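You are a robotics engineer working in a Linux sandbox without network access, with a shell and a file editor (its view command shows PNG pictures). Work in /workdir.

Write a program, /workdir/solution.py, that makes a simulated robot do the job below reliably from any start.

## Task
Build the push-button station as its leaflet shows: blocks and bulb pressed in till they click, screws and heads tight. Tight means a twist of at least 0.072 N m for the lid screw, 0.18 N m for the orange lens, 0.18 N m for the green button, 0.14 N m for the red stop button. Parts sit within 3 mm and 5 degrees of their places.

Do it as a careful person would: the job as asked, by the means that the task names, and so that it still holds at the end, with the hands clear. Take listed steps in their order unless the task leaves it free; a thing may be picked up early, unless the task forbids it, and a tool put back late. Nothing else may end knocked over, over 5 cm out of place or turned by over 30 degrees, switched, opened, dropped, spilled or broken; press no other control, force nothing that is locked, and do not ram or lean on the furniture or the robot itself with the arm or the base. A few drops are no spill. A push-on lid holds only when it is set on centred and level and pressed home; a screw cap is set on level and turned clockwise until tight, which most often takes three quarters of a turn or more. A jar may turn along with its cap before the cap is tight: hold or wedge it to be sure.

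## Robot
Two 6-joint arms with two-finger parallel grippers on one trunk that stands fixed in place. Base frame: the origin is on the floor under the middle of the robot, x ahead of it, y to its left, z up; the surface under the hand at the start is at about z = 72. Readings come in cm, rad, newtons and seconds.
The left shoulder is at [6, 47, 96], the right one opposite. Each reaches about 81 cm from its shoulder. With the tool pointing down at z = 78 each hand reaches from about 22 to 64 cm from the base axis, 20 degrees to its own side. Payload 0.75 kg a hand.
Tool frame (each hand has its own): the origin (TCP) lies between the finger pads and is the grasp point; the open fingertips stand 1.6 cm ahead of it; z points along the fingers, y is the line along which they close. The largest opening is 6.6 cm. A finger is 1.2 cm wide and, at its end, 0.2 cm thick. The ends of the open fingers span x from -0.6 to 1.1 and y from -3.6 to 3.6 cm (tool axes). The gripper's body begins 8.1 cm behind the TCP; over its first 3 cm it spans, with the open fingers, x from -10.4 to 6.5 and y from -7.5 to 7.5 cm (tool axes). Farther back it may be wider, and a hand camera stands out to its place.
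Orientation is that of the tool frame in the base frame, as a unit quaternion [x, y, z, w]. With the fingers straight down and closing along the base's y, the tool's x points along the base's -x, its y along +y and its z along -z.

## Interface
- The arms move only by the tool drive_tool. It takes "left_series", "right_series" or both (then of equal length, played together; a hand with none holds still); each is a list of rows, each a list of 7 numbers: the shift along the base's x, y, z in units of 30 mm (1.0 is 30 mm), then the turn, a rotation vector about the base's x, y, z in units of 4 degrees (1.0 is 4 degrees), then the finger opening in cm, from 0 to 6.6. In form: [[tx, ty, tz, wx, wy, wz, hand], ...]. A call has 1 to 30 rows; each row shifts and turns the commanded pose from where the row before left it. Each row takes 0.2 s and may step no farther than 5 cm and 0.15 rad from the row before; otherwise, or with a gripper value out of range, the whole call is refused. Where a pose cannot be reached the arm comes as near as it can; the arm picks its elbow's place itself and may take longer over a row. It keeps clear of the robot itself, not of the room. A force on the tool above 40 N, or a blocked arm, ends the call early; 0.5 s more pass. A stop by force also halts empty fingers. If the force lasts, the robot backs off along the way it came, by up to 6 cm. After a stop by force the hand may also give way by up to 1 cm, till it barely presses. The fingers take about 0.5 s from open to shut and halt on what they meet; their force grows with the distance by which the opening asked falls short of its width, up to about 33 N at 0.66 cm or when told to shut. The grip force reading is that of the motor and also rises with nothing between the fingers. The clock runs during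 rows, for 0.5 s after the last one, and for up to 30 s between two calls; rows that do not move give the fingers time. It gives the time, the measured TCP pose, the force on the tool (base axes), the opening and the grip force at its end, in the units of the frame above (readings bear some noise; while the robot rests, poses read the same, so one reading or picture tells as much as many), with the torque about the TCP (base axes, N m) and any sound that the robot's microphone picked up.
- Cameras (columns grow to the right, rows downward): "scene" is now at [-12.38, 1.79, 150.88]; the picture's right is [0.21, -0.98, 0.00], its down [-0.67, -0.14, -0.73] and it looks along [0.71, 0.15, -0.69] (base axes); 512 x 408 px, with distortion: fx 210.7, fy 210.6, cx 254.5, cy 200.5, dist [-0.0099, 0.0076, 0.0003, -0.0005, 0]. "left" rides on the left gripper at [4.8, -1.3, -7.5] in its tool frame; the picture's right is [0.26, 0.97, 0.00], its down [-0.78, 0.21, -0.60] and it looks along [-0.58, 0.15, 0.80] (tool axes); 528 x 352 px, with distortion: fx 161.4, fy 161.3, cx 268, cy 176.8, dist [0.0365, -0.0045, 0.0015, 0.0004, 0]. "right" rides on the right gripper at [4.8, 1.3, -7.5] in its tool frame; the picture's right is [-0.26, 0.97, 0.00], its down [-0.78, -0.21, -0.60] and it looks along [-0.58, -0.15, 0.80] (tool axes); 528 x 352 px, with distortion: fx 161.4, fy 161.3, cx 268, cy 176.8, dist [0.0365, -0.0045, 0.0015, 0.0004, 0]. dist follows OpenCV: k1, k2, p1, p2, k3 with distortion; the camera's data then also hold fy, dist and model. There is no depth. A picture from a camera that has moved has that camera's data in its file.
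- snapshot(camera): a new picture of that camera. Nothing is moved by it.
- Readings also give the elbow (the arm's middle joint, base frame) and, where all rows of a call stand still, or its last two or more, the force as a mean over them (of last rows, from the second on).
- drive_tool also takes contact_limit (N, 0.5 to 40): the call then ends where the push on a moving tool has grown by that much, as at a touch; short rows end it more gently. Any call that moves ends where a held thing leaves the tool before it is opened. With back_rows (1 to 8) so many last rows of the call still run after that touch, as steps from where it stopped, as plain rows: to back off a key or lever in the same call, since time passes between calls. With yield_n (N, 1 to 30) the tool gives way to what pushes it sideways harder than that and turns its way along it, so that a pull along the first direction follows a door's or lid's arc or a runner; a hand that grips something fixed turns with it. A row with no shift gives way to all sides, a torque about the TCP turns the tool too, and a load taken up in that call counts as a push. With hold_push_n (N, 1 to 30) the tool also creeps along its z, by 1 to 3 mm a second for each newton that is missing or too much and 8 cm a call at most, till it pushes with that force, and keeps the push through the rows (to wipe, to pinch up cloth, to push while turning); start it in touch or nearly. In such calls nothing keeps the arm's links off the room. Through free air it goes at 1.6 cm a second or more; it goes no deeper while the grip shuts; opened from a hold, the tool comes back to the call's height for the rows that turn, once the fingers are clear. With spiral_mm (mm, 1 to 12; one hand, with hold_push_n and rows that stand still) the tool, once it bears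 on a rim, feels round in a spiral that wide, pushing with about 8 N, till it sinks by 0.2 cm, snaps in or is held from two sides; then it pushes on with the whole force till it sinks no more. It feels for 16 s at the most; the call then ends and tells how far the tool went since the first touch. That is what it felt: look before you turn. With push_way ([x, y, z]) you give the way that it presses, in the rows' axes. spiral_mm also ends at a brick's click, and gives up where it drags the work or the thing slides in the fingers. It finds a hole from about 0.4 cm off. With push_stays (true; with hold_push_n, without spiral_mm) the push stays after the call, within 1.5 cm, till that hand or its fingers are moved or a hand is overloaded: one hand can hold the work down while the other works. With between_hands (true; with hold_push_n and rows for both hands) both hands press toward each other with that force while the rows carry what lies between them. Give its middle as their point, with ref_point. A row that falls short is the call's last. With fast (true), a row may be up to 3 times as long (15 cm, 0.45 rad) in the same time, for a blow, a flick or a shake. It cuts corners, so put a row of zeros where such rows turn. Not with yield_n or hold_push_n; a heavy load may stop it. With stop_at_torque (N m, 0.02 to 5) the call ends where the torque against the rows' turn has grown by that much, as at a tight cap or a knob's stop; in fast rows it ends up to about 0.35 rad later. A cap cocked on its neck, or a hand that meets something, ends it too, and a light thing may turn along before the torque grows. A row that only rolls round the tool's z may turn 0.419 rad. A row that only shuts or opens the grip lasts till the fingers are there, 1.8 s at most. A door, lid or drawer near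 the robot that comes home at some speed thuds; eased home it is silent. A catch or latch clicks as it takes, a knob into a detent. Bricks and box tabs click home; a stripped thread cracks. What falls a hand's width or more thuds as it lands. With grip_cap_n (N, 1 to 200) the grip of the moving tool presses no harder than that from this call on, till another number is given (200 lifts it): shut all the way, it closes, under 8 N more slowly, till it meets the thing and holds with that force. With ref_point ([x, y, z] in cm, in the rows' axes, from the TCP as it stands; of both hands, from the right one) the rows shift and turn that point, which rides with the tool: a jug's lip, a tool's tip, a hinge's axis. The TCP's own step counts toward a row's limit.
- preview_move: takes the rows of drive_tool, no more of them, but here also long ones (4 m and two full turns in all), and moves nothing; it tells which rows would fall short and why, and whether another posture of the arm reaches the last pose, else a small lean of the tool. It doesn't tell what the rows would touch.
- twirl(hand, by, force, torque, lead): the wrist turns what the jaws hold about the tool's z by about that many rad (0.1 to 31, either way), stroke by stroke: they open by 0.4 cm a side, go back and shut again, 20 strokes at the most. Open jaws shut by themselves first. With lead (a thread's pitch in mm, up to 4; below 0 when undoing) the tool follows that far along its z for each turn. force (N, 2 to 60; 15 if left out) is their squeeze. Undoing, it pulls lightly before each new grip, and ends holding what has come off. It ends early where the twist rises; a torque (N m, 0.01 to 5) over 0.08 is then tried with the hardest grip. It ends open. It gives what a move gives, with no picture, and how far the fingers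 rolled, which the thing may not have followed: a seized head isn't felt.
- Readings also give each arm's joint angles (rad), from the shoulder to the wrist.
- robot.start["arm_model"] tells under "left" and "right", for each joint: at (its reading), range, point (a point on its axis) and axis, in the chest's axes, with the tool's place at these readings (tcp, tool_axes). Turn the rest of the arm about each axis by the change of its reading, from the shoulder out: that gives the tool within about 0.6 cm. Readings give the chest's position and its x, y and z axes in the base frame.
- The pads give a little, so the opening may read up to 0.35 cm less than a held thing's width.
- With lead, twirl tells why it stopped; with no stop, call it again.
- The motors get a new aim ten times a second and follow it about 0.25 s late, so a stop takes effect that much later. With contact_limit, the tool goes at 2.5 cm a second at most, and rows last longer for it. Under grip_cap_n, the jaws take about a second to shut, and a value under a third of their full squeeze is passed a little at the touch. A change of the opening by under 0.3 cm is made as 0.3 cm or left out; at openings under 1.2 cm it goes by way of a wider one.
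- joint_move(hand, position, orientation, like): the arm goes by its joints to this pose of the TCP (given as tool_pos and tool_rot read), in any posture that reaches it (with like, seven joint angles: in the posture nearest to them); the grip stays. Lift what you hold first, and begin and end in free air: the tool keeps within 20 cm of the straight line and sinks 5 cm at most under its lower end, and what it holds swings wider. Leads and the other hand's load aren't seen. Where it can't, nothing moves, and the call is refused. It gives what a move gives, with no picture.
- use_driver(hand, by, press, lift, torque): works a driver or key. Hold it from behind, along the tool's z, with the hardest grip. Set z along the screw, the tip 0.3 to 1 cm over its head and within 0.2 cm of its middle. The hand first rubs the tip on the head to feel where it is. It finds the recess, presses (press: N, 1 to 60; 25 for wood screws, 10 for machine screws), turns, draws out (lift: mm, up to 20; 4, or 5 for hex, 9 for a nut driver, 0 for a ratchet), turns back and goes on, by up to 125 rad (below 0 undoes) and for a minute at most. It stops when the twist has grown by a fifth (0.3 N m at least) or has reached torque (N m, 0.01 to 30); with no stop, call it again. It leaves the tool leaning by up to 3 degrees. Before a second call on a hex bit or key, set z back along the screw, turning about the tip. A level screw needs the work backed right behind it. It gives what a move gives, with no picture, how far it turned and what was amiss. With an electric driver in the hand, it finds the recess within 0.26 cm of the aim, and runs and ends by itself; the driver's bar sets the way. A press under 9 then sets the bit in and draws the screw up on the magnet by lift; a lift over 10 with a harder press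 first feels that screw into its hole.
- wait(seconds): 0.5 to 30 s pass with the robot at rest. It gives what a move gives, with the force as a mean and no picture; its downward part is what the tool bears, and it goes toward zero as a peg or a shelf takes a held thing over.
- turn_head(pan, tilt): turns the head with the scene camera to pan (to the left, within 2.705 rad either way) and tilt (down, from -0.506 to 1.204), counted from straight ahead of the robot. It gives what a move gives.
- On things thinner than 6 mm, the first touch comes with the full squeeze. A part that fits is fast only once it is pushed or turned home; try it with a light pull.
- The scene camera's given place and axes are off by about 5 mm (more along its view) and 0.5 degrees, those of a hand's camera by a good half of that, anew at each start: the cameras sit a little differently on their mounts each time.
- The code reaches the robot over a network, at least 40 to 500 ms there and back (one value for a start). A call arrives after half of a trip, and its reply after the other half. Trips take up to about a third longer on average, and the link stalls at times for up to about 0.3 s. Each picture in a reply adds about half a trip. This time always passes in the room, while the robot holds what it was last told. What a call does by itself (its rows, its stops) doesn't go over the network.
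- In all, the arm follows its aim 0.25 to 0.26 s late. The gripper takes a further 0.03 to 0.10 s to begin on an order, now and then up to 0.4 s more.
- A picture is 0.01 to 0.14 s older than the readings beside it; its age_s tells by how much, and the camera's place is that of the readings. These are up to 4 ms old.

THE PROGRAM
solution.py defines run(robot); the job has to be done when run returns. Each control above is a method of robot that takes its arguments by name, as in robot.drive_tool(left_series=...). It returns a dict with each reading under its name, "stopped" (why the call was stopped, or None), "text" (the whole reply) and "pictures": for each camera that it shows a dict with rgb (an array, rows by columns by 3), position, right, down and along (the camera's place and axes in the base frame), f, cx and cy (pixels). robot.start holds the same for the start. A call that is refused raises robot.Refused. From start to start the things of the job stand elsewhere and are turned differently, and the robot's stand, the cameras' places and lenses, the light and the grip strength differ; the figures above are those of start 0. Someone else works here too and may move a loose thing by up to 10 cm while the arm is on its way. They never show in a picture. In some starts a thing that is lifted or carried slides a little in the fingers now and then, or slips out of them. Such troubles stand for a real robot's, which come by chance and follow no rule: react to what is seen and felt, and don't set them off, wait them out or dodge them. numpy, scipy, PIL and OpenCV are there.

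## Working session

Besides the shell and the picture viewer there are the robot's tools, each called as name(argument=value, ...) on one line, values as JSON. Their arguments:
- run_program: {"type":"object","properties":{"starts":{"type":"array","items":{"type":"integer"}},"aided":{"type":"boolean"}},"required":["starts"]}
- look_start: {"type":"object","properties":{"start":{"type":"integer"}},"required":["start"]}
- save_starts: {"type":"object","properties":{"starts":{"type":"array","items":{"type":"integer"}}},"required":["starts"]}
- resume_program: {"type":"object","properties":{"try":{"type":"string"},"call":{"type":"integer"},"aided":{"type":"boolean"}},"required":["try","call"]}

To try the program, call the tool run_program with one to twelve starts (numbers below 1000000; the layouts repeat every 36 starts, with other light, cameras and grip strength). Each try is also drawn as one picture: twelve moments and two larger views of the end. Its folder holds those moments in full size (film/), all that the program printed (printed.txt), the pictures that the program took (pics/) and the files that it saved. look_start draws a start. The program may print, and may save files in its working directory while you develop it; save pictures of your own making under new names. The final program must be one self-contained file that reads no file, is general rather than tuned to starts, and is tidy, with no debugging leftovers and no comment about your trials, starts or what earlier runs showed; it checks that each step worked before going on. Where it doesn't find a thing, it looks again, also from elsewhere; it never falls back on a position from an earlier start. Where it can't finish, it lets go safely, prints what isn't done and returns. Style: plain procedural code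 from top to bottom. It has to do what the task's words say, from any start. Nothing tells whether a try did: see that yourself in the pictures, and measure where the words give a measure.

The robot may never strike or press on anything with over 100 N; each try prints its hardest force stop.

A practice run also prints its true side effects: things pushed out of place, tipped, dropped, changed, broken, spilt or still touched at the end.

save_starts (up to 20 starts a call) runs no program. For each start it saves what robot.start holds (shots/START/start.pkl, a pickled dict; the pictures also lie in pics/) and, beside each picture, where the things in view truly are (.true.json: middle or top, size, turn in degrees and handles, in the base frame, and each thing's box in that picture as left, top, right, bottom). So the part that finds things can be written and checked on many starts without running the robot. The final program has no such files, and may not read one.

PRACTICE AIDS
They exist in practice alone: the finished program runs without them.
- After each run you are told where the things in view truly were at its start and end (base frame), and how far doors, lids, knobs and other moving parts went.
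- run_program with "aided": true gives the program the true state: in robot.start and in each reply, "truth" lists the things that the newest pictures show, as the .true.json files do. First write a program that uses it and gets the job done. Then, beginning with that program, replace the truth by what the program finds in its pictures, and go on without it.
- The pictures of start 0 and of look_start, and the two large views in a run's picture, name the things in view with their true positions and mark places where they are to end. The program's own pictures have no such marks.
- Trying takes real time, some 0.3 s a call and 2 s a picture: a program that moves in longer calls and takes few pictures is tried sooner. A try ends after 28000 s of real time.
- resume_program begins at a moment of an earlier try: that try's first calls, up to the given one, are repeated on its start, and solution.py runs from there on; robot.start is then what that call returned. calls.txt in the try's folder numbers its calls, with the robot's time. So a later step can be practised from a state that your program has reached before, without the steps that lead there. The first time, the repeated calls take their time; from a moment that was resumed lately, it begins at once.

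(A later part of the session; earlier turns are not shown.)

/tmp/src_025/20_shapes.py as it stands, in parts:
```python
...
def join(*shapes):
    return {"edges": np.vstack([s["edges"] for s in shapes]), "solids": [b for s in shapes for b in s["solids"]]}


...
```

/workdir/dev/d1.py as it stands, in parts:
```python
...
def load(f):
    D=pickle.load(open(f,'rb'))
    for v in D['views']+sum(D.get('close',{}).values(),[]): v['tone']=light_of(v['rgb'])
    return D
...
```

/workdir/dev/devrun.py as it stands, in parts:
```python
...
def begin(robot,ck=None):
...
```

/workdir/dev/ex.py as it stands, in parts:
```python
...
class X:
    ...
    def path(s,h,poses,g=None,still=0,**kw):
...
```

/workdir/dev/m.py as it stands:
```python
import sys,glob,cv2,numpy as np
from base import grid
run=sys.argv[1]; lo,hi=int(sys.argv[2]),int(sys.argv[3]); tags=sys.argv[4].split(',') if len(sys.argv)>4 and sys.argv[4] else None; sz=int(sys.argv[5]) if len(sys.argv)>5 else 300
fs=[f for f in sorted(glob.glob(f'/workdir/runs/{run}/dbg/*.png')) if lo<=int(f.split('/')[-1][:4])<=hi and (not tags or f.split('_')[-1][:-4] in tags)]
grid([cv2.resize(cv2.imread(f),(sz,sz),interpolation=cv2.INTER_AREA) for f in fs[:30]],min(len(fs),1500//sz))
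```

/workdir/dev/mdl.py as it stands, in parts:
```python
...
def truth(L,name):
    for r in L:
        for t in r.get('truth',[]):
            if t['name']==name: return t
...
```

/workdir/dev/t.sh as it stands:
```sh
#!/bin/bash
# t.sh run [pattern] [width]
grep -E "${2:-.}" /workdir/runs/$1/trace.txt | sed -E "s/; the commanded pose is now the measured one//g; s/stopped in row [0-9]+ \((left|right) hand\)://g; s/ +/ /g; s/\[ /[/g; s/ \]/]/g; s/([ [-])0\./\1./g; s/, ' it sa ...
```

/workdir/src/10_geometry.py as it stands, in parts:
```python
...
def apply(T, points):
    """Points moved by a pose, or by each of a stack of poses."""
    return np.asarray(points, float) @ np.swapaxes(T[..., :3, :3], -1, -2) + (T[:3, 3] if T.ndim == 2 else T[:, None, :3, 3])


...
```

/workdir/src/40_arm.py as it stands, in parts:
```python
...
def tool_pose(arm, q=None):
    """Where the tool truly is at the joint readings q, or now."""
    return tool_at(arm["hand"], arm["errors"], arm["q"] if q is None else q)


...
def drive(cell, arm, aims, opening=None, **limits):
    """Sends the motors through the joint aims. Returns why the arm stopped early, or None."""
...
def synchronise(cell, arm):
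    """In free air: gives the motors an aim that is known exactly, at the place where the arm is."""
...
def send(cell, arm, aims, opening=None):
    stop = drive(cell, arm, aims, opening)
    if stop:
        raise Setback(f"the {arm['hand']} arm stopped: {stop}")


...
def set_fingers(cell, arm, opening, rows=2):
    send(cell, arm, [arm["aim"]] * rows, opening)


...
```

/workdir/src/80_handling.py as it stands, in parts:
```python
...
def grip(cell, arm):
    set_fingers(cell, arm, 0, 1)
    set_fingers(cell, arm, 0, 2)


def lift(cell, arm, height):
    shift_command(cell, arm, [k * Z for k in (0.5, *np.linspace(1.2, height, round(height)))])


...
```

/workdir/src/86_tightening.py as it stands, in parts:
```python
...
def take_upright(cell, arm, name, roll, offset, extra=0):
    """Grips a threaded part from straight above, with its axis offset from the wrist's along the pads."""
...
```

```bash
cd /workdir && dev/t.sh 026_start0 "PLAN|grip |hand|aligned|lower|settled|check|SETBACK|CHECK|NOTE" 190 | awk -F'[][ ]' '$2>=196 && $2<=520' | grep -v "NOTE" | head -90
```

```text
[196 370s] CHECKPOINT install right screw cpu 34 real 402
[203 386s] PLAN right screw right True .33 .86 [-.001 -. -1.] [. . -1.]
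[211 398s] grip .78 .86 [.008 -.005 -.032 .003 -.005 -.001]
[213 399s] hand .387 .387 [.074 -.016 .031 -.02 -.081 -.001] .78
[215 401s] hand .448 .448 [-.09 -.072 -.019 .005 .022 .001] .78
[217 404s] hand .438 .438 [.014 .016 .004 -.007 .093 -.003] .78
[221 414s] aligned 0 [.032 .005 3.707 .007 -.001 .001]
[223 416s] lower .445 [.174 .202 3.575 .015 -.007 .001] [-.8 -.6 6.9]
[226 419s] hand .535 .535 [-.034 -.023 -.006 .001 -.093 .002] .78
[228 422s] hand .425 .425 [.054 .054 -.014 -.006 .112 -.003] .78
[230 427s] aligned 1 [-.028 -.015 3.761 .003 -.002 .001]
[232 428s] lower .369 [.141 .151 3.651 .01 -.008 .002] [-1.9 -1.8 8.5]
[235 432s] hand .512 .512 [-.069 -.053 -.001 .003 -.109 .003] .78
[237 434s] hand .439 .439 [.087 .061 -.014 .015 -.018 .] .78
[239 437s] hand .435 .435 [.011 .022 .019 .005 .068 -.001] .78
[241 442s] aligned 2 [-.023 .039 3.799 .001 -.004 .001]
[243 443s] lower .446 [.172 .279 3.574 .009 -.011 .001] [.8 -.9 8.7]
[246 446s] hand .468 .468 [-.089 -.088 -.01 -.005 -.062 .001] .78
[248 450s] hand .464 .464 [.042 .031 .013 -.004 .084 -.001] .78
[251 457s] aligned 3 [.001 -.057 3.86 .006 -.005 .002]
[253 459s] lower .519 [.195 .09 3.501 .012 -.01 .003] [-1. -.2 9.1]
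[256 462s] hand .407 .407 [.021 .011 -.01 .012 -.131 .002] .78
[258 464s] hand .436 .436 [-.001 .021 -.024 .007 .002 .001] .78
[260 467s] hand .454 .454 [-.045 -.052 .026 -.015 .079 -.002] .78
[262 472s] aligned 4 [.024 .099 3.916 .001 -.003 -.004]
[264 474s] lower .576 [.128 .195 3.444 .006 -.008 -.004] [-.2 -.3 11.6]
[267 477s] hand .476 .476 [.043 -.001 .013 -. -.062 .001] .78
[269 480s] hand .405 .405 [-.002 .079 -.014 .017 .109 .] .78
[275 494s] aligned 5 [-.1 .055 3.824 .004 -.003 .004]
[277 496s] lower .59 [.139 .278 3.43 .013 -.011 .004] [.5 .5 9.2]
[280 499s] hand .314 .314 [.035 -.009 .05 -.017 -.049 -.002] .78
[282 502s] hand .458 .458 [-.101 -.079 -.066 .007 -.067 .002] .78
[286 512s] aligned 6 [.079 -.027 3.789 .004 -.004 -.003]
[295 519s] lower 3.734 [.072 .03 .286 .006 -.005 -.003] [.6 .4 .4]
[296 519s] hand .288 .421 [.065 .018 -.283 -.003 .093 -.] .78
[296 519s] settled -.114 [-.103 -.147 .527 -.087 .068 .009] [.6 .4 .4]
[304 533s] check right screw .647 [-.004 -.007 .154 .003 -.001 -.001]
[304 533s] CHECKPOINT ladder right screw cpu 46 real 620
[340 612s] the torque grew by the amount asked [' the torque grew by the amount asked']
[429 762s] the torque grew by the amount asked [' the torque grew by the amount asked']
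[439 775s] check right screw .718 [-.02 -.011 -.013 -.001 .005 .001]
[439 775s] CHECKPOINT install left screw cpu 48 real 1035
[445 788s] PLAN left screw right True .503 .86 [-.002 .342 -.94] [.181 .29 -.94]
[453 798s] grip .79 .86 [-.14 -.07 -.02 .004 -.002 .003]
[455 799s] hand .629 .629 [.001 -.033 -.043 .038 -.028 -.015] .79
[457 803s] hand .569 .569 [. -.022 .01 -.015 -.015 .007] .79
[461 810s] hand .54 .54 [.027 .007 -.012 -.005 .115 .003] .79
[466 822s] aligned 0 [.025 .05 3.972 .007 -.005 -.002]
[468 824s] lower .34 [.152 .255 3.68 .019 -.012 -.003] [-.3 -.1 4.2]
[471 827s] hand .3 .3 [-.055 .032 -.004 -.018 -.055 .007] .79
[475 834s] hand .346 .449 [.104 -.026 -.213 .042 -.44 -.008] .79
[485 858s] aligned 1 [-1.784 -2.872 3.688 .001 .005 .002]
[488 860s] lower 2.676 [-2.129 -2.947 1.344 -.01 .013 .001] [-1.2 -1.3 -.6]
[493 864s] hand .128 .355 [-.578 .076 -.336 .008 .072 -.006] .79
[493 864s] settled .22 [-1.942 -2.484 .928 -.066 .041 .011] [.6 .8 3.7]
[494 866s] SETBACK the left screw has slid in the fingers
[496 868s] hand .284 .415 [.33 -.013 -.323 .016 .399 -.01] .79
[514 895s] SETBACK there is no way to take the left screw to its place
```

```bash
cd /workdir && for s in 0 4 6; do echo == $s; dev/t.sh 026_start$s "turned|gripped|SNUG" 150; done
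```

```text
== 0
[313 549s] gripped [.01 .053 .031] [.37 .13 2.12] .78
[315 556s] turned right screw .058 5.592 False .05 [.1 1. 3.2] .78 [(77.9, 54.0)]
[325 577s] gripped [.029 .043 -.019] [.76 .22 6.24] .78
[327 583s] turned right screw .058 5.592 False .01 [.3 -1. .1] .78 [(77.9, 95.0)]
[339 607s] gripped [-.028 .057 .066] [-.19 .84 6.59] .78
[341 612s] turned right screw .058 2.515 True -.04 [-.3 .2 2.3] .78 [(77.8, -46.0)]
[343 615s] SNUG
[353 627s] gripped [.036 -.029 .082] [-1.07 -.41 5.13] .76
[355 634s] turned right screw .07 1.598 False .06 [.2 .4 10.6] .78 [(77.8, 223.0)]
[367 654s] gripped [-.06 .003 .031] [.32 -.38 1.59] .78
[369 659s] turned right screw .09 1.595 False .07 [1.4 -1.7 7.6] .78 [(77.8, 131.0)]
[379 674s] gripped [.026 .016 .094] [.9 .6 2.71] .78
[381 679s] turned right screw .11 1.594 False .04 [.7 -.9 1.5] .78 [(77.8, 40.0)]
[391 695s] gripped [.061 -.04 -.004] [.18 .18 4.98] .78
[393 698s] turned right screw .11 2.986 False .08 [.5 -3.5 1.2] .78 [(77.7, 228.0)]
[404 717s] gripped [-.044 .042 .007] [-.74 -.24 2.31] .79
[406 720s] turned right screw .14 2.987 False .04 [.4 -1.4 3.2] .79 [(77.7, 57.0)]
[416 736s] gripped [.072 .009 .058] [-.68 .21 2.75] .76
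[418 740s] turned right screw .18 2.981 False .08 [-1.1 .5 2.2] .79 [(77.7, 16.0)]
[428 756s] gripped [-.061 -.033 .048] [.3 -.2 3.34] .76
[430 762s] turned right screw .09 1.365 True -.06 [-1. 1.2 1.1] .78 [(77.7, 13.0)]
== 4
[248 471s] gripped [.057 .072 .051] [-1.1 -.7 2.63] .77
[250 475s] turned right screw .058 1.267 True -.06 [-1. .9 -1.7] .77 [(78.0, -56.0)]
[252 478s] SNUG
[261 490s] gripped [-.008 .013 .081] [-.9 -.21 3.05] .77
[263 498s] turned right screw .07 1.583 False .07 [.4 -1.2 3.4] .77 [(78.0, 212.0)]
[274 516s] gripped [-.006 -.04 .01] [.06 .93 1.35] .77
[276 522s] turned right screw .09 1.583 False .07 [-.2 -.4 6.6] .77 [(78.0, 120.0)]
[286 540s] gripped [.076 .062 .053] [.86 -.38 4.67] .77
[288 546s] turned right screw .11 1.588 False .06 [.1 -2.3 1.9] .77 [(77.9, 28.0)]
[301 570s] gripped [-.044 -.015 -.036] [-.57 -.05 2.2] .77
[303 573s] turned right screw .11 2.981 False .05 [-.5 -2.6 9.2] .77 [(77.9, 219.0)]
[313 591s] gripped [-.016 -.042 .057] [-.58 .05 .88] .77
[315 594s] turned right screw .14 2.983 False .1 [1.8 -.8 7.1] .8 [(77.9, 47.0)]
[326 614s] gripped [.019 -.043 .053] [.68 -.01 5.97] .8
[328 617s] turned right screw .18 2.981 False .06 [1.3 -3.2 8.9] .8 [(77.8, 235.0)]
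[338 634s] gripped [.007 -.049 -.003] [.21 -.84 3.24] .8
[340 638s] turned right screw .09 1.587 False .08 [1.3 -2. 6.4] .8 [(77.8, 143.0)]
== 6
[247 439s] gripped [-.058 -.006 .048] [-.22 -1.61 2.36] .79
[249 449s] turned right screw .058 5.601 False .03 [-.2 -1. 1.9] .79 [(77.9, 67.0)]
[263 477s] gripped [.043 .038 .059] [-.15 .16 7.89] .79
[265 482s] turned right screw .058 1.435 True -.05 [-.9 -.9 -1.6] .79 [(77.9, -14.0)]
[267 485s] SNUG
[276 496s] gripped [.087 -.006 .054] [-1.03 -.48 2.69] .79
[278 502s] turned right screw .07 1.582 False .07 [1.7 .9 8.7] .79 [(77.9, 255.0)]
[288 518s] gripped [.067 -.028 -.02] [.04 -.1 3.79] .79
[290 522s] turned right screw .09 1.591 False .03 [1.5 -.5 7.] .79 [(77.9, 164.0)]
[301 540s] gripped [.009 -.046 .045] [.36 .29 2.99] .79
[303 545s] turned right screw .11 1.587 False .04 [1. -1.1 8.1] .79 [(77.9, 72.0)]
[313 561s] gripped [-.06 .054 .056] [.36 -.89 1.72] .79
[315 564s] turned right screw .11 2.99 False .06 [.8 -3. 2.] .79 [(77.8, 261.0)]
[325 581s] gripped [.035 -.028 -.017] [-.74 -.26 2.68] .78
[327 583s] turned right screw .14 2.98 False .05 [-1.2 -2.3 2.7] .79 [(77.8, 90.0)]
[337 600s] gripped [.058 -.027 .044] [-.52 -1.05 2.6] .79
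[339 603s] turned right screw .18 2.988 False .05 [.2 -.5 .2] .79 [(77.7, -82.0)]
[348 617s] gripped [-.033 -.011 .016] [-1.35 -.88 2.23] .78
[350 622s] turned right screw .09 1.592 False .05 [.5 -1.7 7.4] .78 [(77.7, 185.0)]
```

```bash
cd /workdir && ls runs/026_start0 runs/ | head -80; cat runs/026_start0/printed.txt | tail -30; python - <<'E'
import pickle,glob
d=pickle.load(open('/workdir/runs/026_start0/dbg/0439_check_all.pkl','rb'))
for k,v in d[3].items(): print(k,v)
E
```

```text
runs/:
003_start7
004_start7
005_start7
006_start2
006_start7
006_start8
007_start10
007_start13
007_start20
007_start3
008_start13
008_start7
009_start7
010_start0
010_start14
010_start2
010_start24
010_start28
010_start5
011_start5
012_start5
013_start5
014_start5
014_start7
015_start5
016_start13
016_start2
016_start24
016_start32
016_start5
016_start7
017_start1
017_start7
018_start0
018_start1
018_start7
019_start7
020_start7
021_start7
022_start7
023_start0
023_start13
023_start7
024_start7
025_start0
025_start1
025_start13
025_start2
025_start7
026_start0
026_start12
026_start34
026_start4
026_start6
026_start9

runs/026_start0:
calls.txt
ck
dbg
film
film.png
pics
printed.txt
solution.py
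trace.txt
FAILED install left screw
station lid {'name': 'station lid', 'centre': [38.2, -2.5, 78.3], 'size': [17.6, 5.8, 3.9], 'yaw': -92.0, 'tilt': 0, 'foot_top_z': [76.4, 80.3]}
white legend plate {'name': 'white legend plate', 'centre': [56.5, 42.4, 72.4], 'size': [3.1, 4.5, 0.9], 'yaw': -24.0, 'tilt': 0, 'foot_top_z': [72.0, 72.9]}
black legend plate {'name': 'black legend plate', 'centre': [36.6, 15.8, 73.3], 'size': [3.1, 4.5, 0.9], 'yaw': 177.0, 'tilt': 0, 'foot_top_z': [72.9, 73.8]}
red legend plate {'name': 'red legend plate', 'centre': [47.6, 30.5, 73.3], 'size': [3.1, 4.5, 0.9], 'yaw': -90.0, 'tilt': 0, 'foot_top_z': [72.9, 73.8]}
white lamp block {'name': 'white lamp block', 'centre': [35.2, 26.2, 73.8], 'size': [1.8, 3.8, 3.3], 'yaw': 163.0, 'tilt': 90, 'foot_top_z': [72.9, 74.7]}
green switch block {'name': 'green switch block', 'centre': [61.7, 2.7, 73.8], 'size': [1.8, 3.8, 3.8], 'yaw': -13.0, 'tilt': 90, 'foot_top_z': [72.9, 74.7]}
red switch block {'name': 'red switch block', 'centre': [65.0, 23.9, 72.9], 'size': [1.8, 3.8, 3.8], 'yaw': 177.0, 'tilt': 90, 'foot_top_z': [72.0, 73.8]}
pilot bulb {'name': 'pilot bulb', 'centre': [32.2, 9.0, 73.5], 'size': [1.2, 1.2, 2.6], 'yaw': 0.0, 'tilt': 90, 'foot_top_z': [72.7, 74.3]}
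lid screw-17 {'name': 'lid screw', 'centre': [47.5, -16.6, 78.8], 'size': [0.9, 0.9, 4.0], 'yaw': -90.0, 'tilt': 4, 'foot_top_z': [76.7, 80.8]}
lid screw-21 {'name': 'lid screw', 'centre': [47.3, -21.2, 74.9], 'size': [0.9, 0.9, 4.0], 'yaw': -90.0, 'tilt': 0, 'foot_top_z': [72.9, 76.9]}
orange lens {'name': 'orange lens', 'centre': [32.5, -30.6, 74.2], 'size': [3.0, 3.0, 2.7], 'yaw': 159.0, 'tilt': 0, 'foot_top_z': [72.9, 75.6]}
green button {'name': 'green button', 'centre': [30.2, -12.9, 73.8], 'size': [3.0, 3.0, 1.8], 'yaw': -150.0, 'tilt': 0, 'foot_top_z': [72.9, 74.7]}
red stop button {'name': 'red stop button', 'centre': [32.1, -21.5, 74.3], 'size': [3.8, 3.8, 2.9], 'yaw': -164.0, 'tilt': 0, 'foot_top_z': [72.9, 75.8]}
button kit board {'name': 'button kit board', 'centre': [46.3, 0.0, 73.6], 'size': [74.0, 33.0, 3.3], 'yaw': -90.0, 'tilt': 0, 'foot_top_z': [72.0, 75.3]}
station case {'name': 'station case', 'centre': [38.3, -2.4, 74.8], 'size': [23.0, 11.0, 3.9], 'yaw': -92.0, 'tilt': 0, 'foot_top_z': [72.9, 76.8]}
red screwdriver {'name': 'red screwdriver', 'centre': [55.3, -24.5, 74.4], 'size': [20.4, 3.4, 3.1], 'yaw': 90.0, 'tilt': 0, 'foot_top_z': [72.9, 76.0], 'handles': [[55.3, -30.2, 74.4]]}
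button station leaflet {'name': 'button station leaflet', 'centre': [81.0, 2.1, 85.3], 'size': [42.0, 19.3, 26.5], 'yaw': -85.0, 'tilt': 0, 'foot_top_z': [72.0, 98.5]}
lid screw-10 {'name': 'lid screw', 'centre': [38.0, -10.2, 77.7], 'size': [0.9, 0.9, 4.0], 'yaw': -79.0, 'tilt': 0, 'foot_top_z': [75.7, 79.7]}
lid screw-11 {'name': 'lid screw', 'centre': [38.3, -10.6, 85.0], 'size': [0.9, 0.9, 4.0], 'yaw': -64.0, 'tilt': 6, 'foot_top_z': [83.0, 87.1]}
```

```bash
cd /workdir && for s in 9 34; do echo == $s; dev/t.sh 026_start$s "turned|gripped|SNUG" 150; done; cd dev && python m.py 026_start0 205 500 hand 250
```

```text
== 9
[356 624s] gripped [-.056 .055 .012] [-.22 .15 2.17] .77
[358 633s] turned right screw .058 5.58 False .04 [.4 1. 2.4] .77 [(78.4, 56.0)]
[370 657s] gripped [-.054 .03 .022] [.81 .58 3.16] .77
[372 667s] turned right screw .058 5.59 False .07 [-2.5 -3.5 3.6] .77 [(77.9, 100.0)]
[387 698s] gripped [-.067 .038 -.023] [-.51 .33 1.68] .77
[389 708s] turned right screw .058 5.586 False .1 [-1.7 -2.7 7.4] .77 [(77.9, 143.0)]
[402 734s] gripped [.093 .042 .018] [.61 .69 4.73] .77
[404 744s] turned right screw .058 5.59 False .06 [.7 .8 6.3] .77 [(77.8, 184.0)]
[415 767s] gripped [-.028 .013 .044] [-.7 -.3 .88] .77
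[417 778s] turned right screw .058 5.585 False .02 [-2.3 -2.9 .6] .77 [(77.7, 227.0)]
[432 808s] gripped [.1 .033 .039] [.42 .14 5.02] .79
[434 816s] turned right screw .058 4.065 True -.1 [-.6 .6 3.1] .77 [(77.7, 62.0)]
[436 819s] SNUG
[448 838s] gripped [-.052 -.029 .006] [-.32 .34 6.67] .74
[450 840s] turned right screw .07 .281 True -.08 [.5 1.5 3.1] .72 [(77.7, 61.0)]
[463 857s] gripped [-.006 .057 .085] [-.47 .05 7.64] .77
[465 861s] turned right screw .09 .523 True -.04 [. .6 2.5] .77 [(77.7, 61.0)]
[477 877s] gripped [-.031 .078 .062] [-.32 .16 8.9] .79
[479 883s] turned right screw .11 1.599 False .11 [-1.2 -1.1 5.1] .79 [(77.7, 58.0)]
[491 904s] gripped [-.02 .014 .018] [-.49 .41 5.05] .74
[493 908s] turned right screw .11 2.986 False .06 [1.1 -.7 9.2] .77 [(77.7, 56.0)]
[506 934s] gripped [.046 -.006 -.047] [-.41 -.68 4.36] .77
[508 938s] turned right screw .14 2.981 False .06 [.1 -.8 2.1] .74 [(77.7, 55.0)]
[518 955s] gripped [-.029 .083 -.008] [-.82 -1.16 1.96] .77
[520 960s] turned right screw .18 2.987 False .12 [-.7 -2.3 4.2] .74 [(77.7, 53.0)]
[530 976s] gripped [-.05 .015 .064] [-.18 -1.61 3.88] .79
[532 982s] turned right screw .09 1.6 False .06 [-2.2 -4.7 2.4] .79 [(77.7, 50.0)]
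== 34
[387 789s] gripped [.061 .016 .01] [.58 -.57 4.13] .79
[389 792s] turned right screw .058 .793 True -.06 [.1 .2 1.6] .79 [(78.0, -75.0)]
[391 796s] SNUG
[399 807s] gripped [-.005 .007 .058] [-1.72 2.34 2.11] .77
[401 814s] turned right screw .07 1.593 False .04 [-1.9 1.8 5.4] .77 [(78.0, 193.0)]
[412 832s] gripped [-.025 -.02 .058] [.27 -.23 5.03] .77
[414 839s] turned right screw .09 1.585 False .05 [-1.7 .4 5.7] .77 [(78.0, 102.0)]
[424 856s] gripped [.041 .054 .071] [1.26 -.77 6.49] .77
[426 862s] turned right screw .11 1.59 False .07 [1.1 -1.1 6.] .77 [(77.9, 12.0)]
[436 881s] gripped [.035 .113 .136] [-.1 1.05 1.52] .77
[438 885s] turned right screw .11 2.988 False .04 [-1.9 2.1 1.7] .77 [(77.9, 203.0)]
[448 904s] gripped [-. -.004 .037] [.23 .03 2.72] .79
[450 907s] turned right screw .14 2.988 False -.01 [-1.7 1.2 5.9] .79 [(77.9, 32.0)]
[463 934s] gripped [.063 -.069 .017] [.74 -.78 4.25] .79
[465 937s] turned right screw .18 2.987 False .05 [-1.2 -.2 5.5] .79 [(77.8, 220.0)]
[474 954s] gripped [-.025 .032 -.004] [-1.36 1.03 2.43] .79
[476 958s] turned right screw .09 1.59 False .03 [-1.1 -1.5 6.] .79 [(77.8, 129.0)]
```

View /workdir/v/a.png

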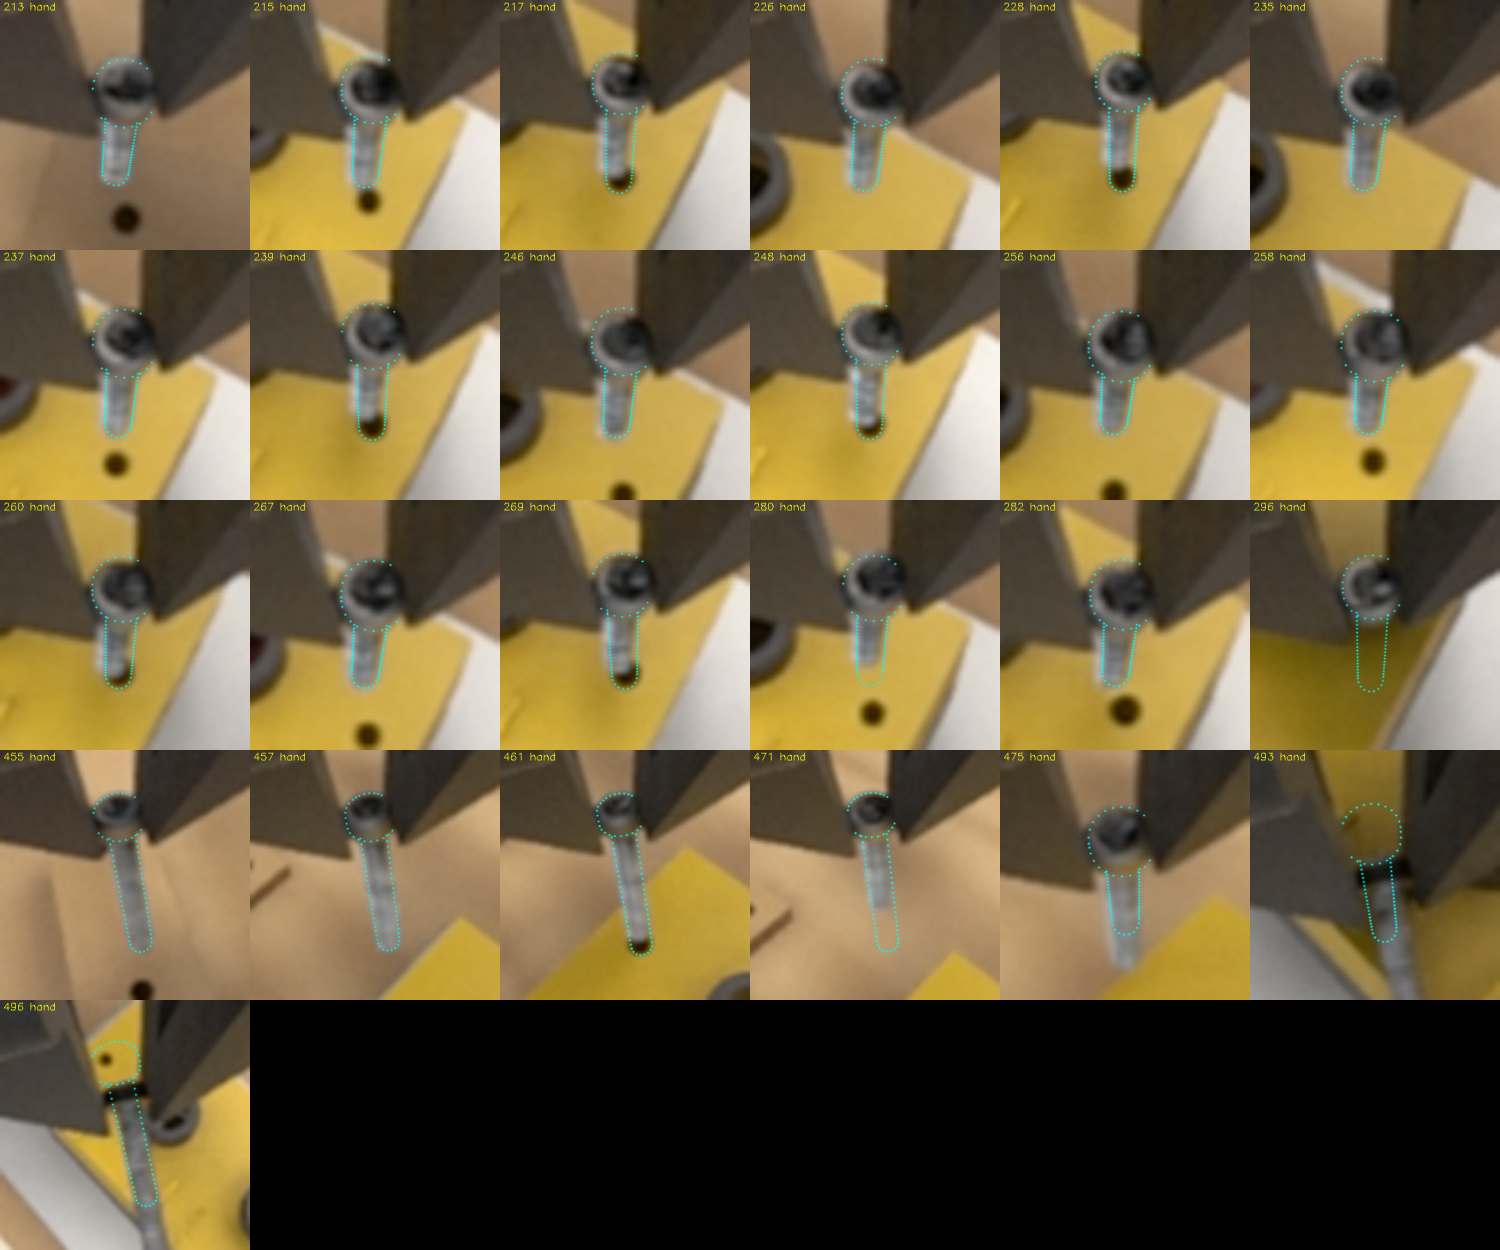

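```bash
cd /workdir && cat > solution.py <<'E'
import sys; sys.path.insert(0,'/workdir/dev')
from devrun import *
def run(robot):
    cell=begin(robot); arm=cell['arms']['right']
    synchronise(cell,arm)
    way=np.eye(6)[5]
    for step in (.03,.1,.2):
        out=[]
        for t in (.02,.03,.04,.05,.06,.07):
            res=[]
            for k in range(3):
                synchronise(cell,arm)
                a=arm['aim'].copy(); a[5]=-2.5
                send(cell,arm,[a,a+way*0.1*(k==2)])
                s=arm['q'][5]
                stop=drive(cell,arm,[arm['aim']+way*step*(i+1) for i in range(20)],stop_at_torque=t)
                res.append(f"{arm['q'][5]-s:.2f}{'*' if stop else ''}({arm['moment'][2]:.2f})")
            out.append(f'{t}: '+' '.join(res))
        print(step,' | '.join(out))
E
```

```text
(no output)
```

run_program(starts=[0,9], aided=true)

```text
start 0: the program ran to its end; ended at 445 s after 163 calls; force stops 0; side effects: none; picture: runs/027_start0/film.png
truly, at the start (base frame, cm): station lid middle [38.8, 0.0, 74.8], turned -90.0 degrees; white legend plate middle [56.5, 42.4, 72.4], turned -24.0 degrees; black legend plate middle [36.6, 15.8, 73.3], turned 177.0 degrees; red legend plate middle [47.6, 30.5, 73.3], turned -90.0 degrees; white lamp block middle [35.3, 26.2, 73.8], turned 158.0 degrees; green switch block middle [61.7, 2.7, 73.8], turned -10.0 degrees; red switch block middle [65.0, 23.9, 72.9], turned 177.0 degrees; pilot bulb middle [39.7, 10.9, 73.5], turned -71.0 degrees; lid screw middle [47.3, -16.8, 74.9], turned -90.0 degrees; lid screw middle [47.3, -21.2, 74.9], turned -90.0 degrees; orange lens middle [32.5, -30.6, 74.2], turned 160.0 degrees; green button middle [30.2, -12.9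, 73.8], turned -150.0 degrees; red stop button middle [32.1, -21.5, 74.3], turned -164.0 degrees; button kit board middle [46.3, 0.0, 73.6], turned -90.0 degrees; station case middle [50.3, 0.0, 74.8], turned -90.0 degrees
truly, at the end (base frame, cm): station lid middle [38.8, 0.0, 74.8], turned -90.0 degrees; white legend plate middle [56.5, 42.4, 72.4], turned -24.0 degrees; black legend plate middle [36.6, 15.8, 73.3], turned 177.0 degrees; red legend plate middle [47.6, 30.5, 73.3], turned -90.0 degrees; white lamp block middle [35.3, 26.2, 73.8], turned 158.0 degrees; green switch block middle [61.7, 2.7, 73.8], turned -10.0 degrees; red switch block middle [65.0, 23.9, 72.9], turned 177.0 degrees; pilot bulb middle [39.7, 10.9, 73.5], turned -71.0 degrees; lid screw middle [47.3, -16.8, 74.9], turned -90.0 degrees; lid screw middle [47.3, -21.2, 74.9], turned -90.0 degrees; orange lens middle [32.5, -30.6, 74.2], turned 160.0 degrees; green button middle [30.2, -12.9, 73.8], turned -150.0 degrees; red stop button middle [32.1, -21.5, 74.3], turned -164.0 degrees; button kit board middle [46.3, 0.0, 73.6], turned -90.0 degrees; station case middle [50.3, 0.0, 74.8], turned -90.0 degrees
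0.03 0.02: 0.59(0.04) 0.59(0.01) 0.60(0.03) | 0.03: 0.59(0.05) 0.59(0.00) 0.60(0.03) | 0.04: 0.59(0.02) 0.59(0.02) 0.60(0.00) | 0.05: 0.58(0.02) 0.59(0.03) 0.61(0.02) | 0.06: 0.58(0.02) 0.59(0.00) 0.60(0.04) | 0.07: 0.59(0.00) 0.59(0.04) 0.60(0.02)
0.1 0.02: 1.99(0.03) 1.99(0.00) 2.00(0.02) | 0.03: 1.99(0.04) 1.99(0.05) 2.00(0.04) | 0.04: 1.98(0.02) 1.99(0.00) 2.00(0.03) | 0.05: 1.99(0.02) 1.98(0.01) 1.99(0.00) | 0.06: 1.99(0.04) 1.99(0.03) 2.00(0.02) | 0.07: 1.99(0.03) 1.98(0.02) 1.99(0.01)
0.2 0.02: 3.98(0.01) 3.99(0.02) 4.00(0.01) | 0.03: 3.98(0.04) 3.98(0.04) 4.00(0.00) | 0.04: 3.99(0.03) 3.99(0.02) 3.99(0.00) | 0.05: 3.99(0.04) 3.99(0.05) 4.00(0.04) | 0.06: 3.99(0.00) 3.99(0.01) 3.99(0.00) | 0.07: 3.99(0.04) 3.99(0.01) 4.00(-0.01)

start 9: the program ran to its end; ended at 439 s after 163 calls; force stops 0; side effects: none; picture: runs/027_start9/film.png
truly, at the start (base frame, cm): station lid middle [33.4, 1.3, 74.8], turned -85.0 degrees; white legend plate middle [45.5, 43.1, 73.1], turned -166.0 degrees; black legend plate middle [27.8, 28.2, 73.3], turned -12.0 degrees; red legend plate middle [42.6, 35.5, 73.3], turned -90.0 degrees; white lamp block middle [34.1, 15.8, 73.8], turned -73.0 degrees; green switch block middle [59.8, 34.4, 73.3], turned 0.0 degrees; red switch block middle [56.5, 14.6, 73.8], turned 4.0 degrees; pilot bulb middle [26.5, 1.7, 73.5], turned 20.0 degrees; lid screw middle [42.3, -11.8, 74.9], turned -90.0 degrees; lid screw middle [42.3, -16.2, 74.9], turned -90.0 degrees; orange lens middle [25.9, -9.7, 74.2], turned 83.0 degrees; green button middle [26.4, -19.1, 73.8], turned -26.0 degrees; red stop button middle [33.8, -12.0, 74.3], turned -90.0 degrees; station case middle [45.3, 5.0, 74.8], turned -90.0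 degrees; button kit board middle [41.3, 5.0, 73.6], turned -90.0 degrees; red screwdriver middle [50.3, -19.5, 74.4], turned 90.0 degrees
truly, at the end (base frame, cm): station lid middle [33.4, 1.3, 74.8], turned -85.0 degrees; white legend plate middle [45.5, 43.1, 73.1], turned -166.0 degrees; black legend plate middle [27.8, 28.2, 73.3], turned -12.0 degrees; red legend plate middle [42.6, 35.5, 73.3], turned -90.0 degrees; white lamp block middle [34.1, 15.8, 73.8], turned -73.0 degrees; green switch block middle [59.8, 34.4, 73.3], turned 0.0 degrees; red switch block middle [56.5, 14.6, 73.8], turned 4.0 degrees; pilot bulb middle [26.5, 1.7, 73.5], turned 20.0 degrees; lid screw middle [42.3, -11.8, 74.9], turned -90.0 degrees; lid screw middle [42.3, -16.2, 74.9], turned -90.0 degrees; orange lens middle [25.9, -9.7, 74.2], turned 83.0 degrees; green button middle [26.4, -19.1, 73.8], turned -26.0 degrees; red stop button middle [33.8, -12.0, 74.3], turned -90.0 degrees; station case middle [45.3, 5.0, 74.8], turned -90.0 degrees; button kit board middle [41.3, 5.0, 73.6], turned -90.0 degrees; red screwdriver middle [50.3, -19.5, 74.4], turned 90.0 degrees
0.03 0.02: 0.59(0.03) 0.58(0.02) 0.60(0.02) | 0.03: 0.59(0.05) 0.59(0.04) 0.60(0.00) | 0.04: 0.58(0.04) 0.58(0.02) 0.59(0.04) | 0.05: 0.59(0.00) 0.59(0.02) 0.60(0.04) | 0.06: 0.59(0.02) 0.59(0.07) 0.60(0.00) | 0.07: 0.58(0.04) 0.59(0.06) 0.60(0.05)
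0.1 0.02: 1.99(0.01) 1.98(0.03) 2.00(0.06) | 0.03: 1.99(0.01) 1.99(0.04) 2.00(0.00) | 0.04: 1.99(0.03) 1.99(0.03) 2.00(0.02) | 0.05: 1.98(0.03) 1.98(0.03) 2.00(0.00) | 0.06: 1.97(0.05) 1.98(0.03) 2.00(0.04) | 0.07: 1.98(0.04) 1.98(0.03) 1.99(0.05)
0.2 0.02: 3.98(0.02) 3.98(0.02) 4.00(0.06) | 0.03: 3.98(0.04) 3.98(-0.01) 4.00(0.02) | 0.04: 3.99(0.04) 3.98(0.02) 4.01(0.05) | 0.05: 3.99(0.05) 3.98(0.04) 4.00(0.07) | 0.06: 3.98(0.06) 3.98(0.05) 4.00(0.08) | 0.07: 3.98(0.01) 3.98(0.06) 4.00(-0.01)
```

```bash
cd /workdir && cat > solution.py <<'E'
import sys; sys.path.insert(0,'/workdir/dev')
from devrun import *
def yaw(cell,name):
    r=cell['robot']; r.snapshot(camera='right'); spot=cell['poses'][name][:3,3]
    return [(t['centre'][2],t['yaw']-r.truth['station case']['yaw']) for t in r.last['truth'] if np.linalg.norm((t['centre']-spot)[:2])<2.5 and t['name'][-4:]==name[-4:]]
def run(robot):
    cell=begin(robot); arm=cell['arms']['right']; name='right screw'; way=np.eye(6)[5]
    for sign,offset,extra,roll in ((1,.25,.1,0),(1,.25,0,1),(1,0,.05,-1),(1,.55,.05,2),(1,.25,-.1,-2),(-1,.25,.05,0),(-1,.25,.05,1)):
        take_upright(cell,arm,name,roll,offset,extra)
        h=apply(tool_pose(arm),TIPS)[2]-BOARD_TOP-FACE
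        res=[]
        for t in (.03,.05,.06,.07,.08,.09,.10,.12,.14,.17):
            s=arm['q'][5]; aim=arm['aim'].copy()
            stop=drive(cell,arm,[arm['aim']+sign*way*.03*(i+1) for i in range(10)],stop_at_torque=t)
            res.append(f"{t}:{arm['q'][5]-s:.2f}{'*' if stop else ''}(m{arm['moment'][2]:.2f} f{arm['force'][2]:.0f} g{arm['gap']})")
            set_fingers(cell,arm,1.5,2); grip(cell,arm)
            if not stop: break
        print(sign,offset,extra,'h %.2f'%h,' '.join(res[-3:]),yaw(cell,name),cell['robot'].last['right_gripper_force'])
        set_fingers(cell,arm,2,3); lift(cell,arm,3.2)
E
cat src/30_vision.py
```

```text
# ---------------------------------------------------------------- fitting shapes to pictures
# A view holds a picture, its lens, its camera's pose and the solids that ride in front of it.

def light_of(rgb):
    """A picture in linear light, in which a blurred edge is symmetric."""
    return cv2.GaussianBlur(255 * (rgb.astype(np.float32) / 255) ** 2.2, (0, 0), 0.5)


def view_of(picture):
    lens = np.array([[picture["f"], 0, picture["cx"]], [0, picture.get("fy", picture["f"]), picture["cy"]], [0, 0, 1]])
    axes = Rotation.from_matrix(np.c_[picture["right"], picture["down"], picture["along"]]).as_matrix()
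    rgb = np.asarray(picture["rgb"], np.uint8)
    return {"rgb": rgb, "tone": light_of(rgb), "lens": lens, "dist": np.array(picture.get("dist", [0] * 5), float),
            "camera": pose(axes, picture["position"]), "solids": []}


def project(view, points):
    """Pixels and depths of points in the base frame."""
    local = (np.asarray(points, float) - view["camera"][:3, 3]) @ view["camera"][:3, :3]
    depth = np.maximum(local[..., 2], 1e-3)
    x, y = np.clip(local[..., 0] / depth, -2.2, 2.2), np.clip(local[..., 1] / depth, -1.6, 1.6)
    k1, k2, p1, p2 = view["dist"][:4]
    r2 = x * x + y * y
    scale = 1 + k1 * r2 + k2 * r2 * r2
    bent = np.stack([x * scale + 2 * p1 * x * y + p2 * (r2 + 2 * x * x),
                     y * scale + 2 * p2 * x * y + p1 * (r2 + 2 * y * y)], axis=-1)
    return bent * view["lens"].diagonal()[:2] + view["lens"][:2, 2], local[..., 2]


def rays(view, pixels):
    flat = cv2.undistortPoints(np.asarray(pixels, float).reshape(-1, 1, 2), view["lens"], view["dist"])[:, 0]
    return unit(np.c_[flat, np.ones(len(flat))] @ view["camera"][:3, :3].T)


def on_level(view, pixels, z):
    """Where the lines of sight through pixels meet the height z."""
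    eye, way = view["camera"][:3, 3], rays(view, pixels)
    return eye + way * ((z - eye[2]) / np.minimum(way[:, 2:], -1e-3))


def in_picture(view, pixels, depth, margin=4):
    rows, columns = view["rgb"].shape[:2]
    return (depth > 2) & (pixels > margin).all(-1) & (pixels < (columns - margin, rows - margin)).all(-1)


def first_hit(eye, points, solids, inset=0.02):
    """At what share of the way from the eye to each point the first solid is met; 1 if none is."""
    shares = np.ones(len(points))
    sight = points - eye
    way = unit(sight)
    for corners, planes in solids:
        middle = corners.mean(0)
        radius2, offset = ((corners - middle) ** 2).sum(1).max(), middle - eye
        near = np.flatnonzero(offset @ offset - (way @ offset) ** 2 < radius2)
        if len(near):
            rate = planes[:, :3] @ sight[near].T + 1e-12
            crossing = -(planes[:, :3] @ eye + planes[:, 3] + inset)[:, None] / rate
            enter, leave = np.where(rate < 0, crossing, 0).max(0).clip(0), np.where(rate > 0, crossing, 1).min(0)
            shares[near] = np.minimum(shares[near], np.where(enter < leave, enter, 1))
    return shares


def hidden(eye, points, solids, inset=0.02):
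    """Which points lie behind or inside one of the solids."""
    return first_hit(eye, points, solids, inset) < 1


def sample(image, pixels):
    return cv2.remap(image, pixels.astype(np.float32), None, cv2.INTER_LINEAR, borderMode=cv2.BORDER_REPLICATE)


def visible_edges(view, shape, T, others=()):
    """Numbers of the edge rows that the camera can see when the shape is at T."""
    edges, eye = shape["edges"], apply(inverse(T), view["camera"][:3, 3])
    sight = eye - edges[:, :3]
    first, second = (sight * edges[:, 6:9]).sum(1) > 0, (sight * edges[:, 9:12]).sum(1) > 0
    keep = np.flatnonzero((first != second) | (first & (edges[:, 12] > 0)))
    keep = keep[in_picture(view, *project(view, apply(T, edges[keep, :3])))]
    keep = keep[~hidden(eye, edges[keep, :3], shape["solids"])]
    return keep[~hidden(view["camera"][:3, 3], apply(T, edges[keep, :3]), view["solids"] + list(others))]


def edge_pixels(view, edges, T):
    """For edge rows: points, pixels, normals in the picture, and the length in pixels that each stands for."""
    points = apply(T, edges[:, :3])
    pixels = project(view, points)[0]
    along = (project(view, points + 0.01 * edges[:, 3:6] @ T[:3, :3].T)[0] - pixels) / 0.01
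    return points, pixels, unit(along[:, ::-1] * (1, -1)), np.linalg.norm(along, axis=1) * edges[:, 13]


def edge_candidates(view, pixels, normals, reach):
    """Offsets along the normals, and strengths (0 to 1), of the three clearest steps in colour near each pixel."""
    steps = np.arange(-reach - 1.5, reach + 1.6, 0.5)
    line = pixels[:, None] + steps[None, :, None] * normals[:, None]
    aside = (normals[:, ::-1] * (1, -1))[:, None]
    strips = [sample(view["tone"], line + k * aside) for k in (-1, 0, 1)]
    profile = sum(strips) / 3
    across = np.linalg.norm(profile[:, 4:] + profile[:, 3:-1] - profile[:, 1:-3] - profile[:, :-4], axis=2) / 3
    along = np.linalg.norm(strips[2] - strips[0], axis=2)[:, 3:-3] / 2
    before, here, after = across[:, :-2], across[:, 1:-1], across[:, 2:]
    contrast = np.maximum(here - 1.2 * along, 0) * 20 / (profile[:, 3:-3].mean(2) + 2) ** 0.75
    peaks = np.where((here > before) & (here >= after), contrast, 0)
    best = np.argsort(-peaks, axis=1)[:, :3]
    offsets = steps[3:-3] + 0.25 * (after - before) / np.maximum(2 * here - before - after, 1e-6)
    strength = np.take_along_axis(peaks, best, 1)
    return np.take_along_axis(offsets, best, 1).clip(-99, 99), strength ** 2 / (strength ** 2 + 3.0 ** 2)


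def pixel_gradient(view, points, pixels, normals):
    """How far each pixel moves along its normal for a shift of its point."""
    return np.stack([((project(view, points + 0.01 * axis)[0] - pixels) * normals).sum(1) / 0.01
                     for axis in np.eye(3)], axis=1)


def edge_evidence(view, shape, T, reach, others=()):
    """For each visible edge: how it moves in the picture as T is nudged, the steps in colour near it, its weight."""
    edges = shape["edges"][visible_edges(view, shape, T, others)]
    if not len(edges):
        return np.zeros((0, 6)), np.zeros((0, 3)), np.zeros((0, 3)), np.zeros(0)
    points, pixels, normals, spans = edge_pixels(view, edges, T)
    gradient = pixel_gradient(view, points, pixels, normals)
    slopes = np.c_[gradient, np.cross(points - T[:3, 3], gradient)]
    return (slopes, *edge_candidates(view, pixels, normals, reach), np.minimum(spans, 6))


def best_step(evidence, known, pull, reach):
    """The step that best explains the evidence and the prior residuals; the share of edges found; their length."""
    slopes, offsets, strengths, weights = map(np.concatenate, zip(*evidence))
    step = np.zeros(slopes.shape[1])
    for width in np.geomspace(0.7 * reach, max(0.2 * reach, 0.5), 6):
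        match = strengths * np.exp(-0.5 * ((offsets - (slopes @ step)[:, None]) / width) ** 2)
        share = match / (match.sum(1, keepdims=True) + 0.15) * (weights / (6 * width ** 2))[:, None]
        normal = (slopes.T * share.sum(1)) @ slopes + pull.T @ pull + 1e-3 * np.eye(len(step))
        step = np.linalg.solve(normal, slopes.T @ (share * offsets).sum(1) - pull.T @ known)
    match = strengths * np.exp(-0.5 * ((offsets - (slopes @ step)[:, None]) / 0.7) ** 2)
    return step, match.max(1) @ weights / (weights.sum() + 1e-9), weights.sum()


def fit(views, shape, T, prior, reaches=(6, 3, 2), others=()):
    """Moves a shape from T onto the edges in the views.

    prior(T) gives residuals, in standard deviations, for what else is known about the pose.
    Returns the pose, the share of the visible edges that were found, and their length in pixels.
    """
    for reach in reaches:
        known = prior(T)
        pull = np.stack([(prior(nudge(T, 1e-4 * axis)) - known) / 1e-4 for axis in np.eye(6)], axis=1)
        evidence = [edge_evidence(view, shape, T, reach, others) for view in views]
        step, found, length = best_step(evidence, known, pull, reach)
        T = nudge(T, step)
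    return T, found, length


def best_fit(results):
    return max(results, key=lambda result: result[1])


def near_pose(T0, shift_sd, turn_sd):
    """A prior that ties a pose to T0 (cm and degrees, one number or one for each base axis)."""
    spread = np.r_[np.ones(3) * shift_sd, np.radians(np.ones(3) * turn_sd)]
    return lambda T: difference(T, T0) / spread


def edges_found(views, shape, T, others=()):
    """The share of a shape's edges that show where they would be at T."""
    return fit(views, shape, T, near_pose(T, 0.03, 0.3), (2,), others)[1]
```

resume_program(try="026_start0", call=439, aided=true)

```text
start 0: the program crashed; ended at 809 s after 25 calls; force stops 0; side effects: pb screw0 is still touched; picture: runs/028_start0/film.png
truly, at the start (base frame, cm): station lid middle [38.8, 0.0, 74.8], turned -90.0 degrees; white legend plate middle [56.5, 42.4, 72.4], turned -24.0 degrees; black legend plate middle [36.6, 15.8, 73.3], turned 177.0 degrees; red legend plate middle [47.6, 30.5, 73.3], turned -90.0 degrees; white lamp block middle [35.3, 26.2, 73.8], turned 158.0 degrees; green switch block middle [61.7, 2.7, 73.8], turned -10.0 degrees; red switch block middle [65.0, 23.9, 72.9], turned 177.0 degrees; pilot bulb middle [39.7, 10.9, 73.5], turned -71.0 degrees; lid screw middle [47.3, -16.8, 74.9], turned -90.0 degrees; lid screw middle [47.3, -21.2, 74.9], turned -90.0 degrees; orange lens middle [32.5, -30.6, 74.2], turned 160.0 degrees; green button middle [30.2, -12.9, 73.8], turned -150.0 degrees; red stop button middle [32.1, -21.5, 74.3], turned -164.0 degrees; button kit board middle [46.3, 0.0, 73.6], turned -90.0 degrees; station case middle [50.3, 0.0, 74.8], turned -90.0 degrees
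truly, at the end (base frame, cm): station lid middle [38.3, -2.5, 78.3], turned -92.0 degrees; white legend plate middle [56.5, 42.4, 72.4], turned -24.0 degrees; black legend plate middle [36.6, 15.8, 73.3], turned 177.0 degrees; red legend plate middle [47.6, 30.5, 73.3], turned -90.0 degrees; white lamp block middle [35.2, 26.2, 73.8], turned 163.0 degrees; green switch block middle [61.7, 2.7, 73.8], turned -13.0 degrees; red switch block middle [65.0, 23.9, 72.9], turned 177.0 degrees; pilot bulb middle [32.2, 9.0, 73.5], turned 0.0 degrees; lid screw middle [38.0, -10.3, 77.7], turned -80.0 degrees; lid screw middle [47.3, -21.2, 74.9], turned -90.0 degrees; orange lens middle [32.5, -30.6, 74.2], turned 159.0 degrees; green button middle [30.2, -12.9, 73.8], turned -150.0 degrees; red stop button middle [32.1, -21.5, 74.3], turned -164.0 degrees; station case middle [38.3, -2.5, 74.8], turned -92.0 degrees; button kit board middle [46.3, 0.0, 73.6], turned -90.0 degrees; red screwdriver middle [55.3, -24.5, 74.4], turned 90.0 degrees
Traceback (most recent call last):
  File "solution.py", line 18, in run
    print(sign,offset,extra,'h %.2f'%h,' '.join(res[-3:]),yaw(cell,name),cell['robot'].last['right_gripper_force'])
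                                                                         ~~~~~~~~~~~~~~~~~~^^^^^^^^^^^^^^^^^^^^^^^
KeyError: 'right_gripper_force'
```

```bash
cd /workdir && sed -i "s/,cell\['robot'\].last\['right_gripper_force'\])/)/" solution.py
```

```text
(no output)
```

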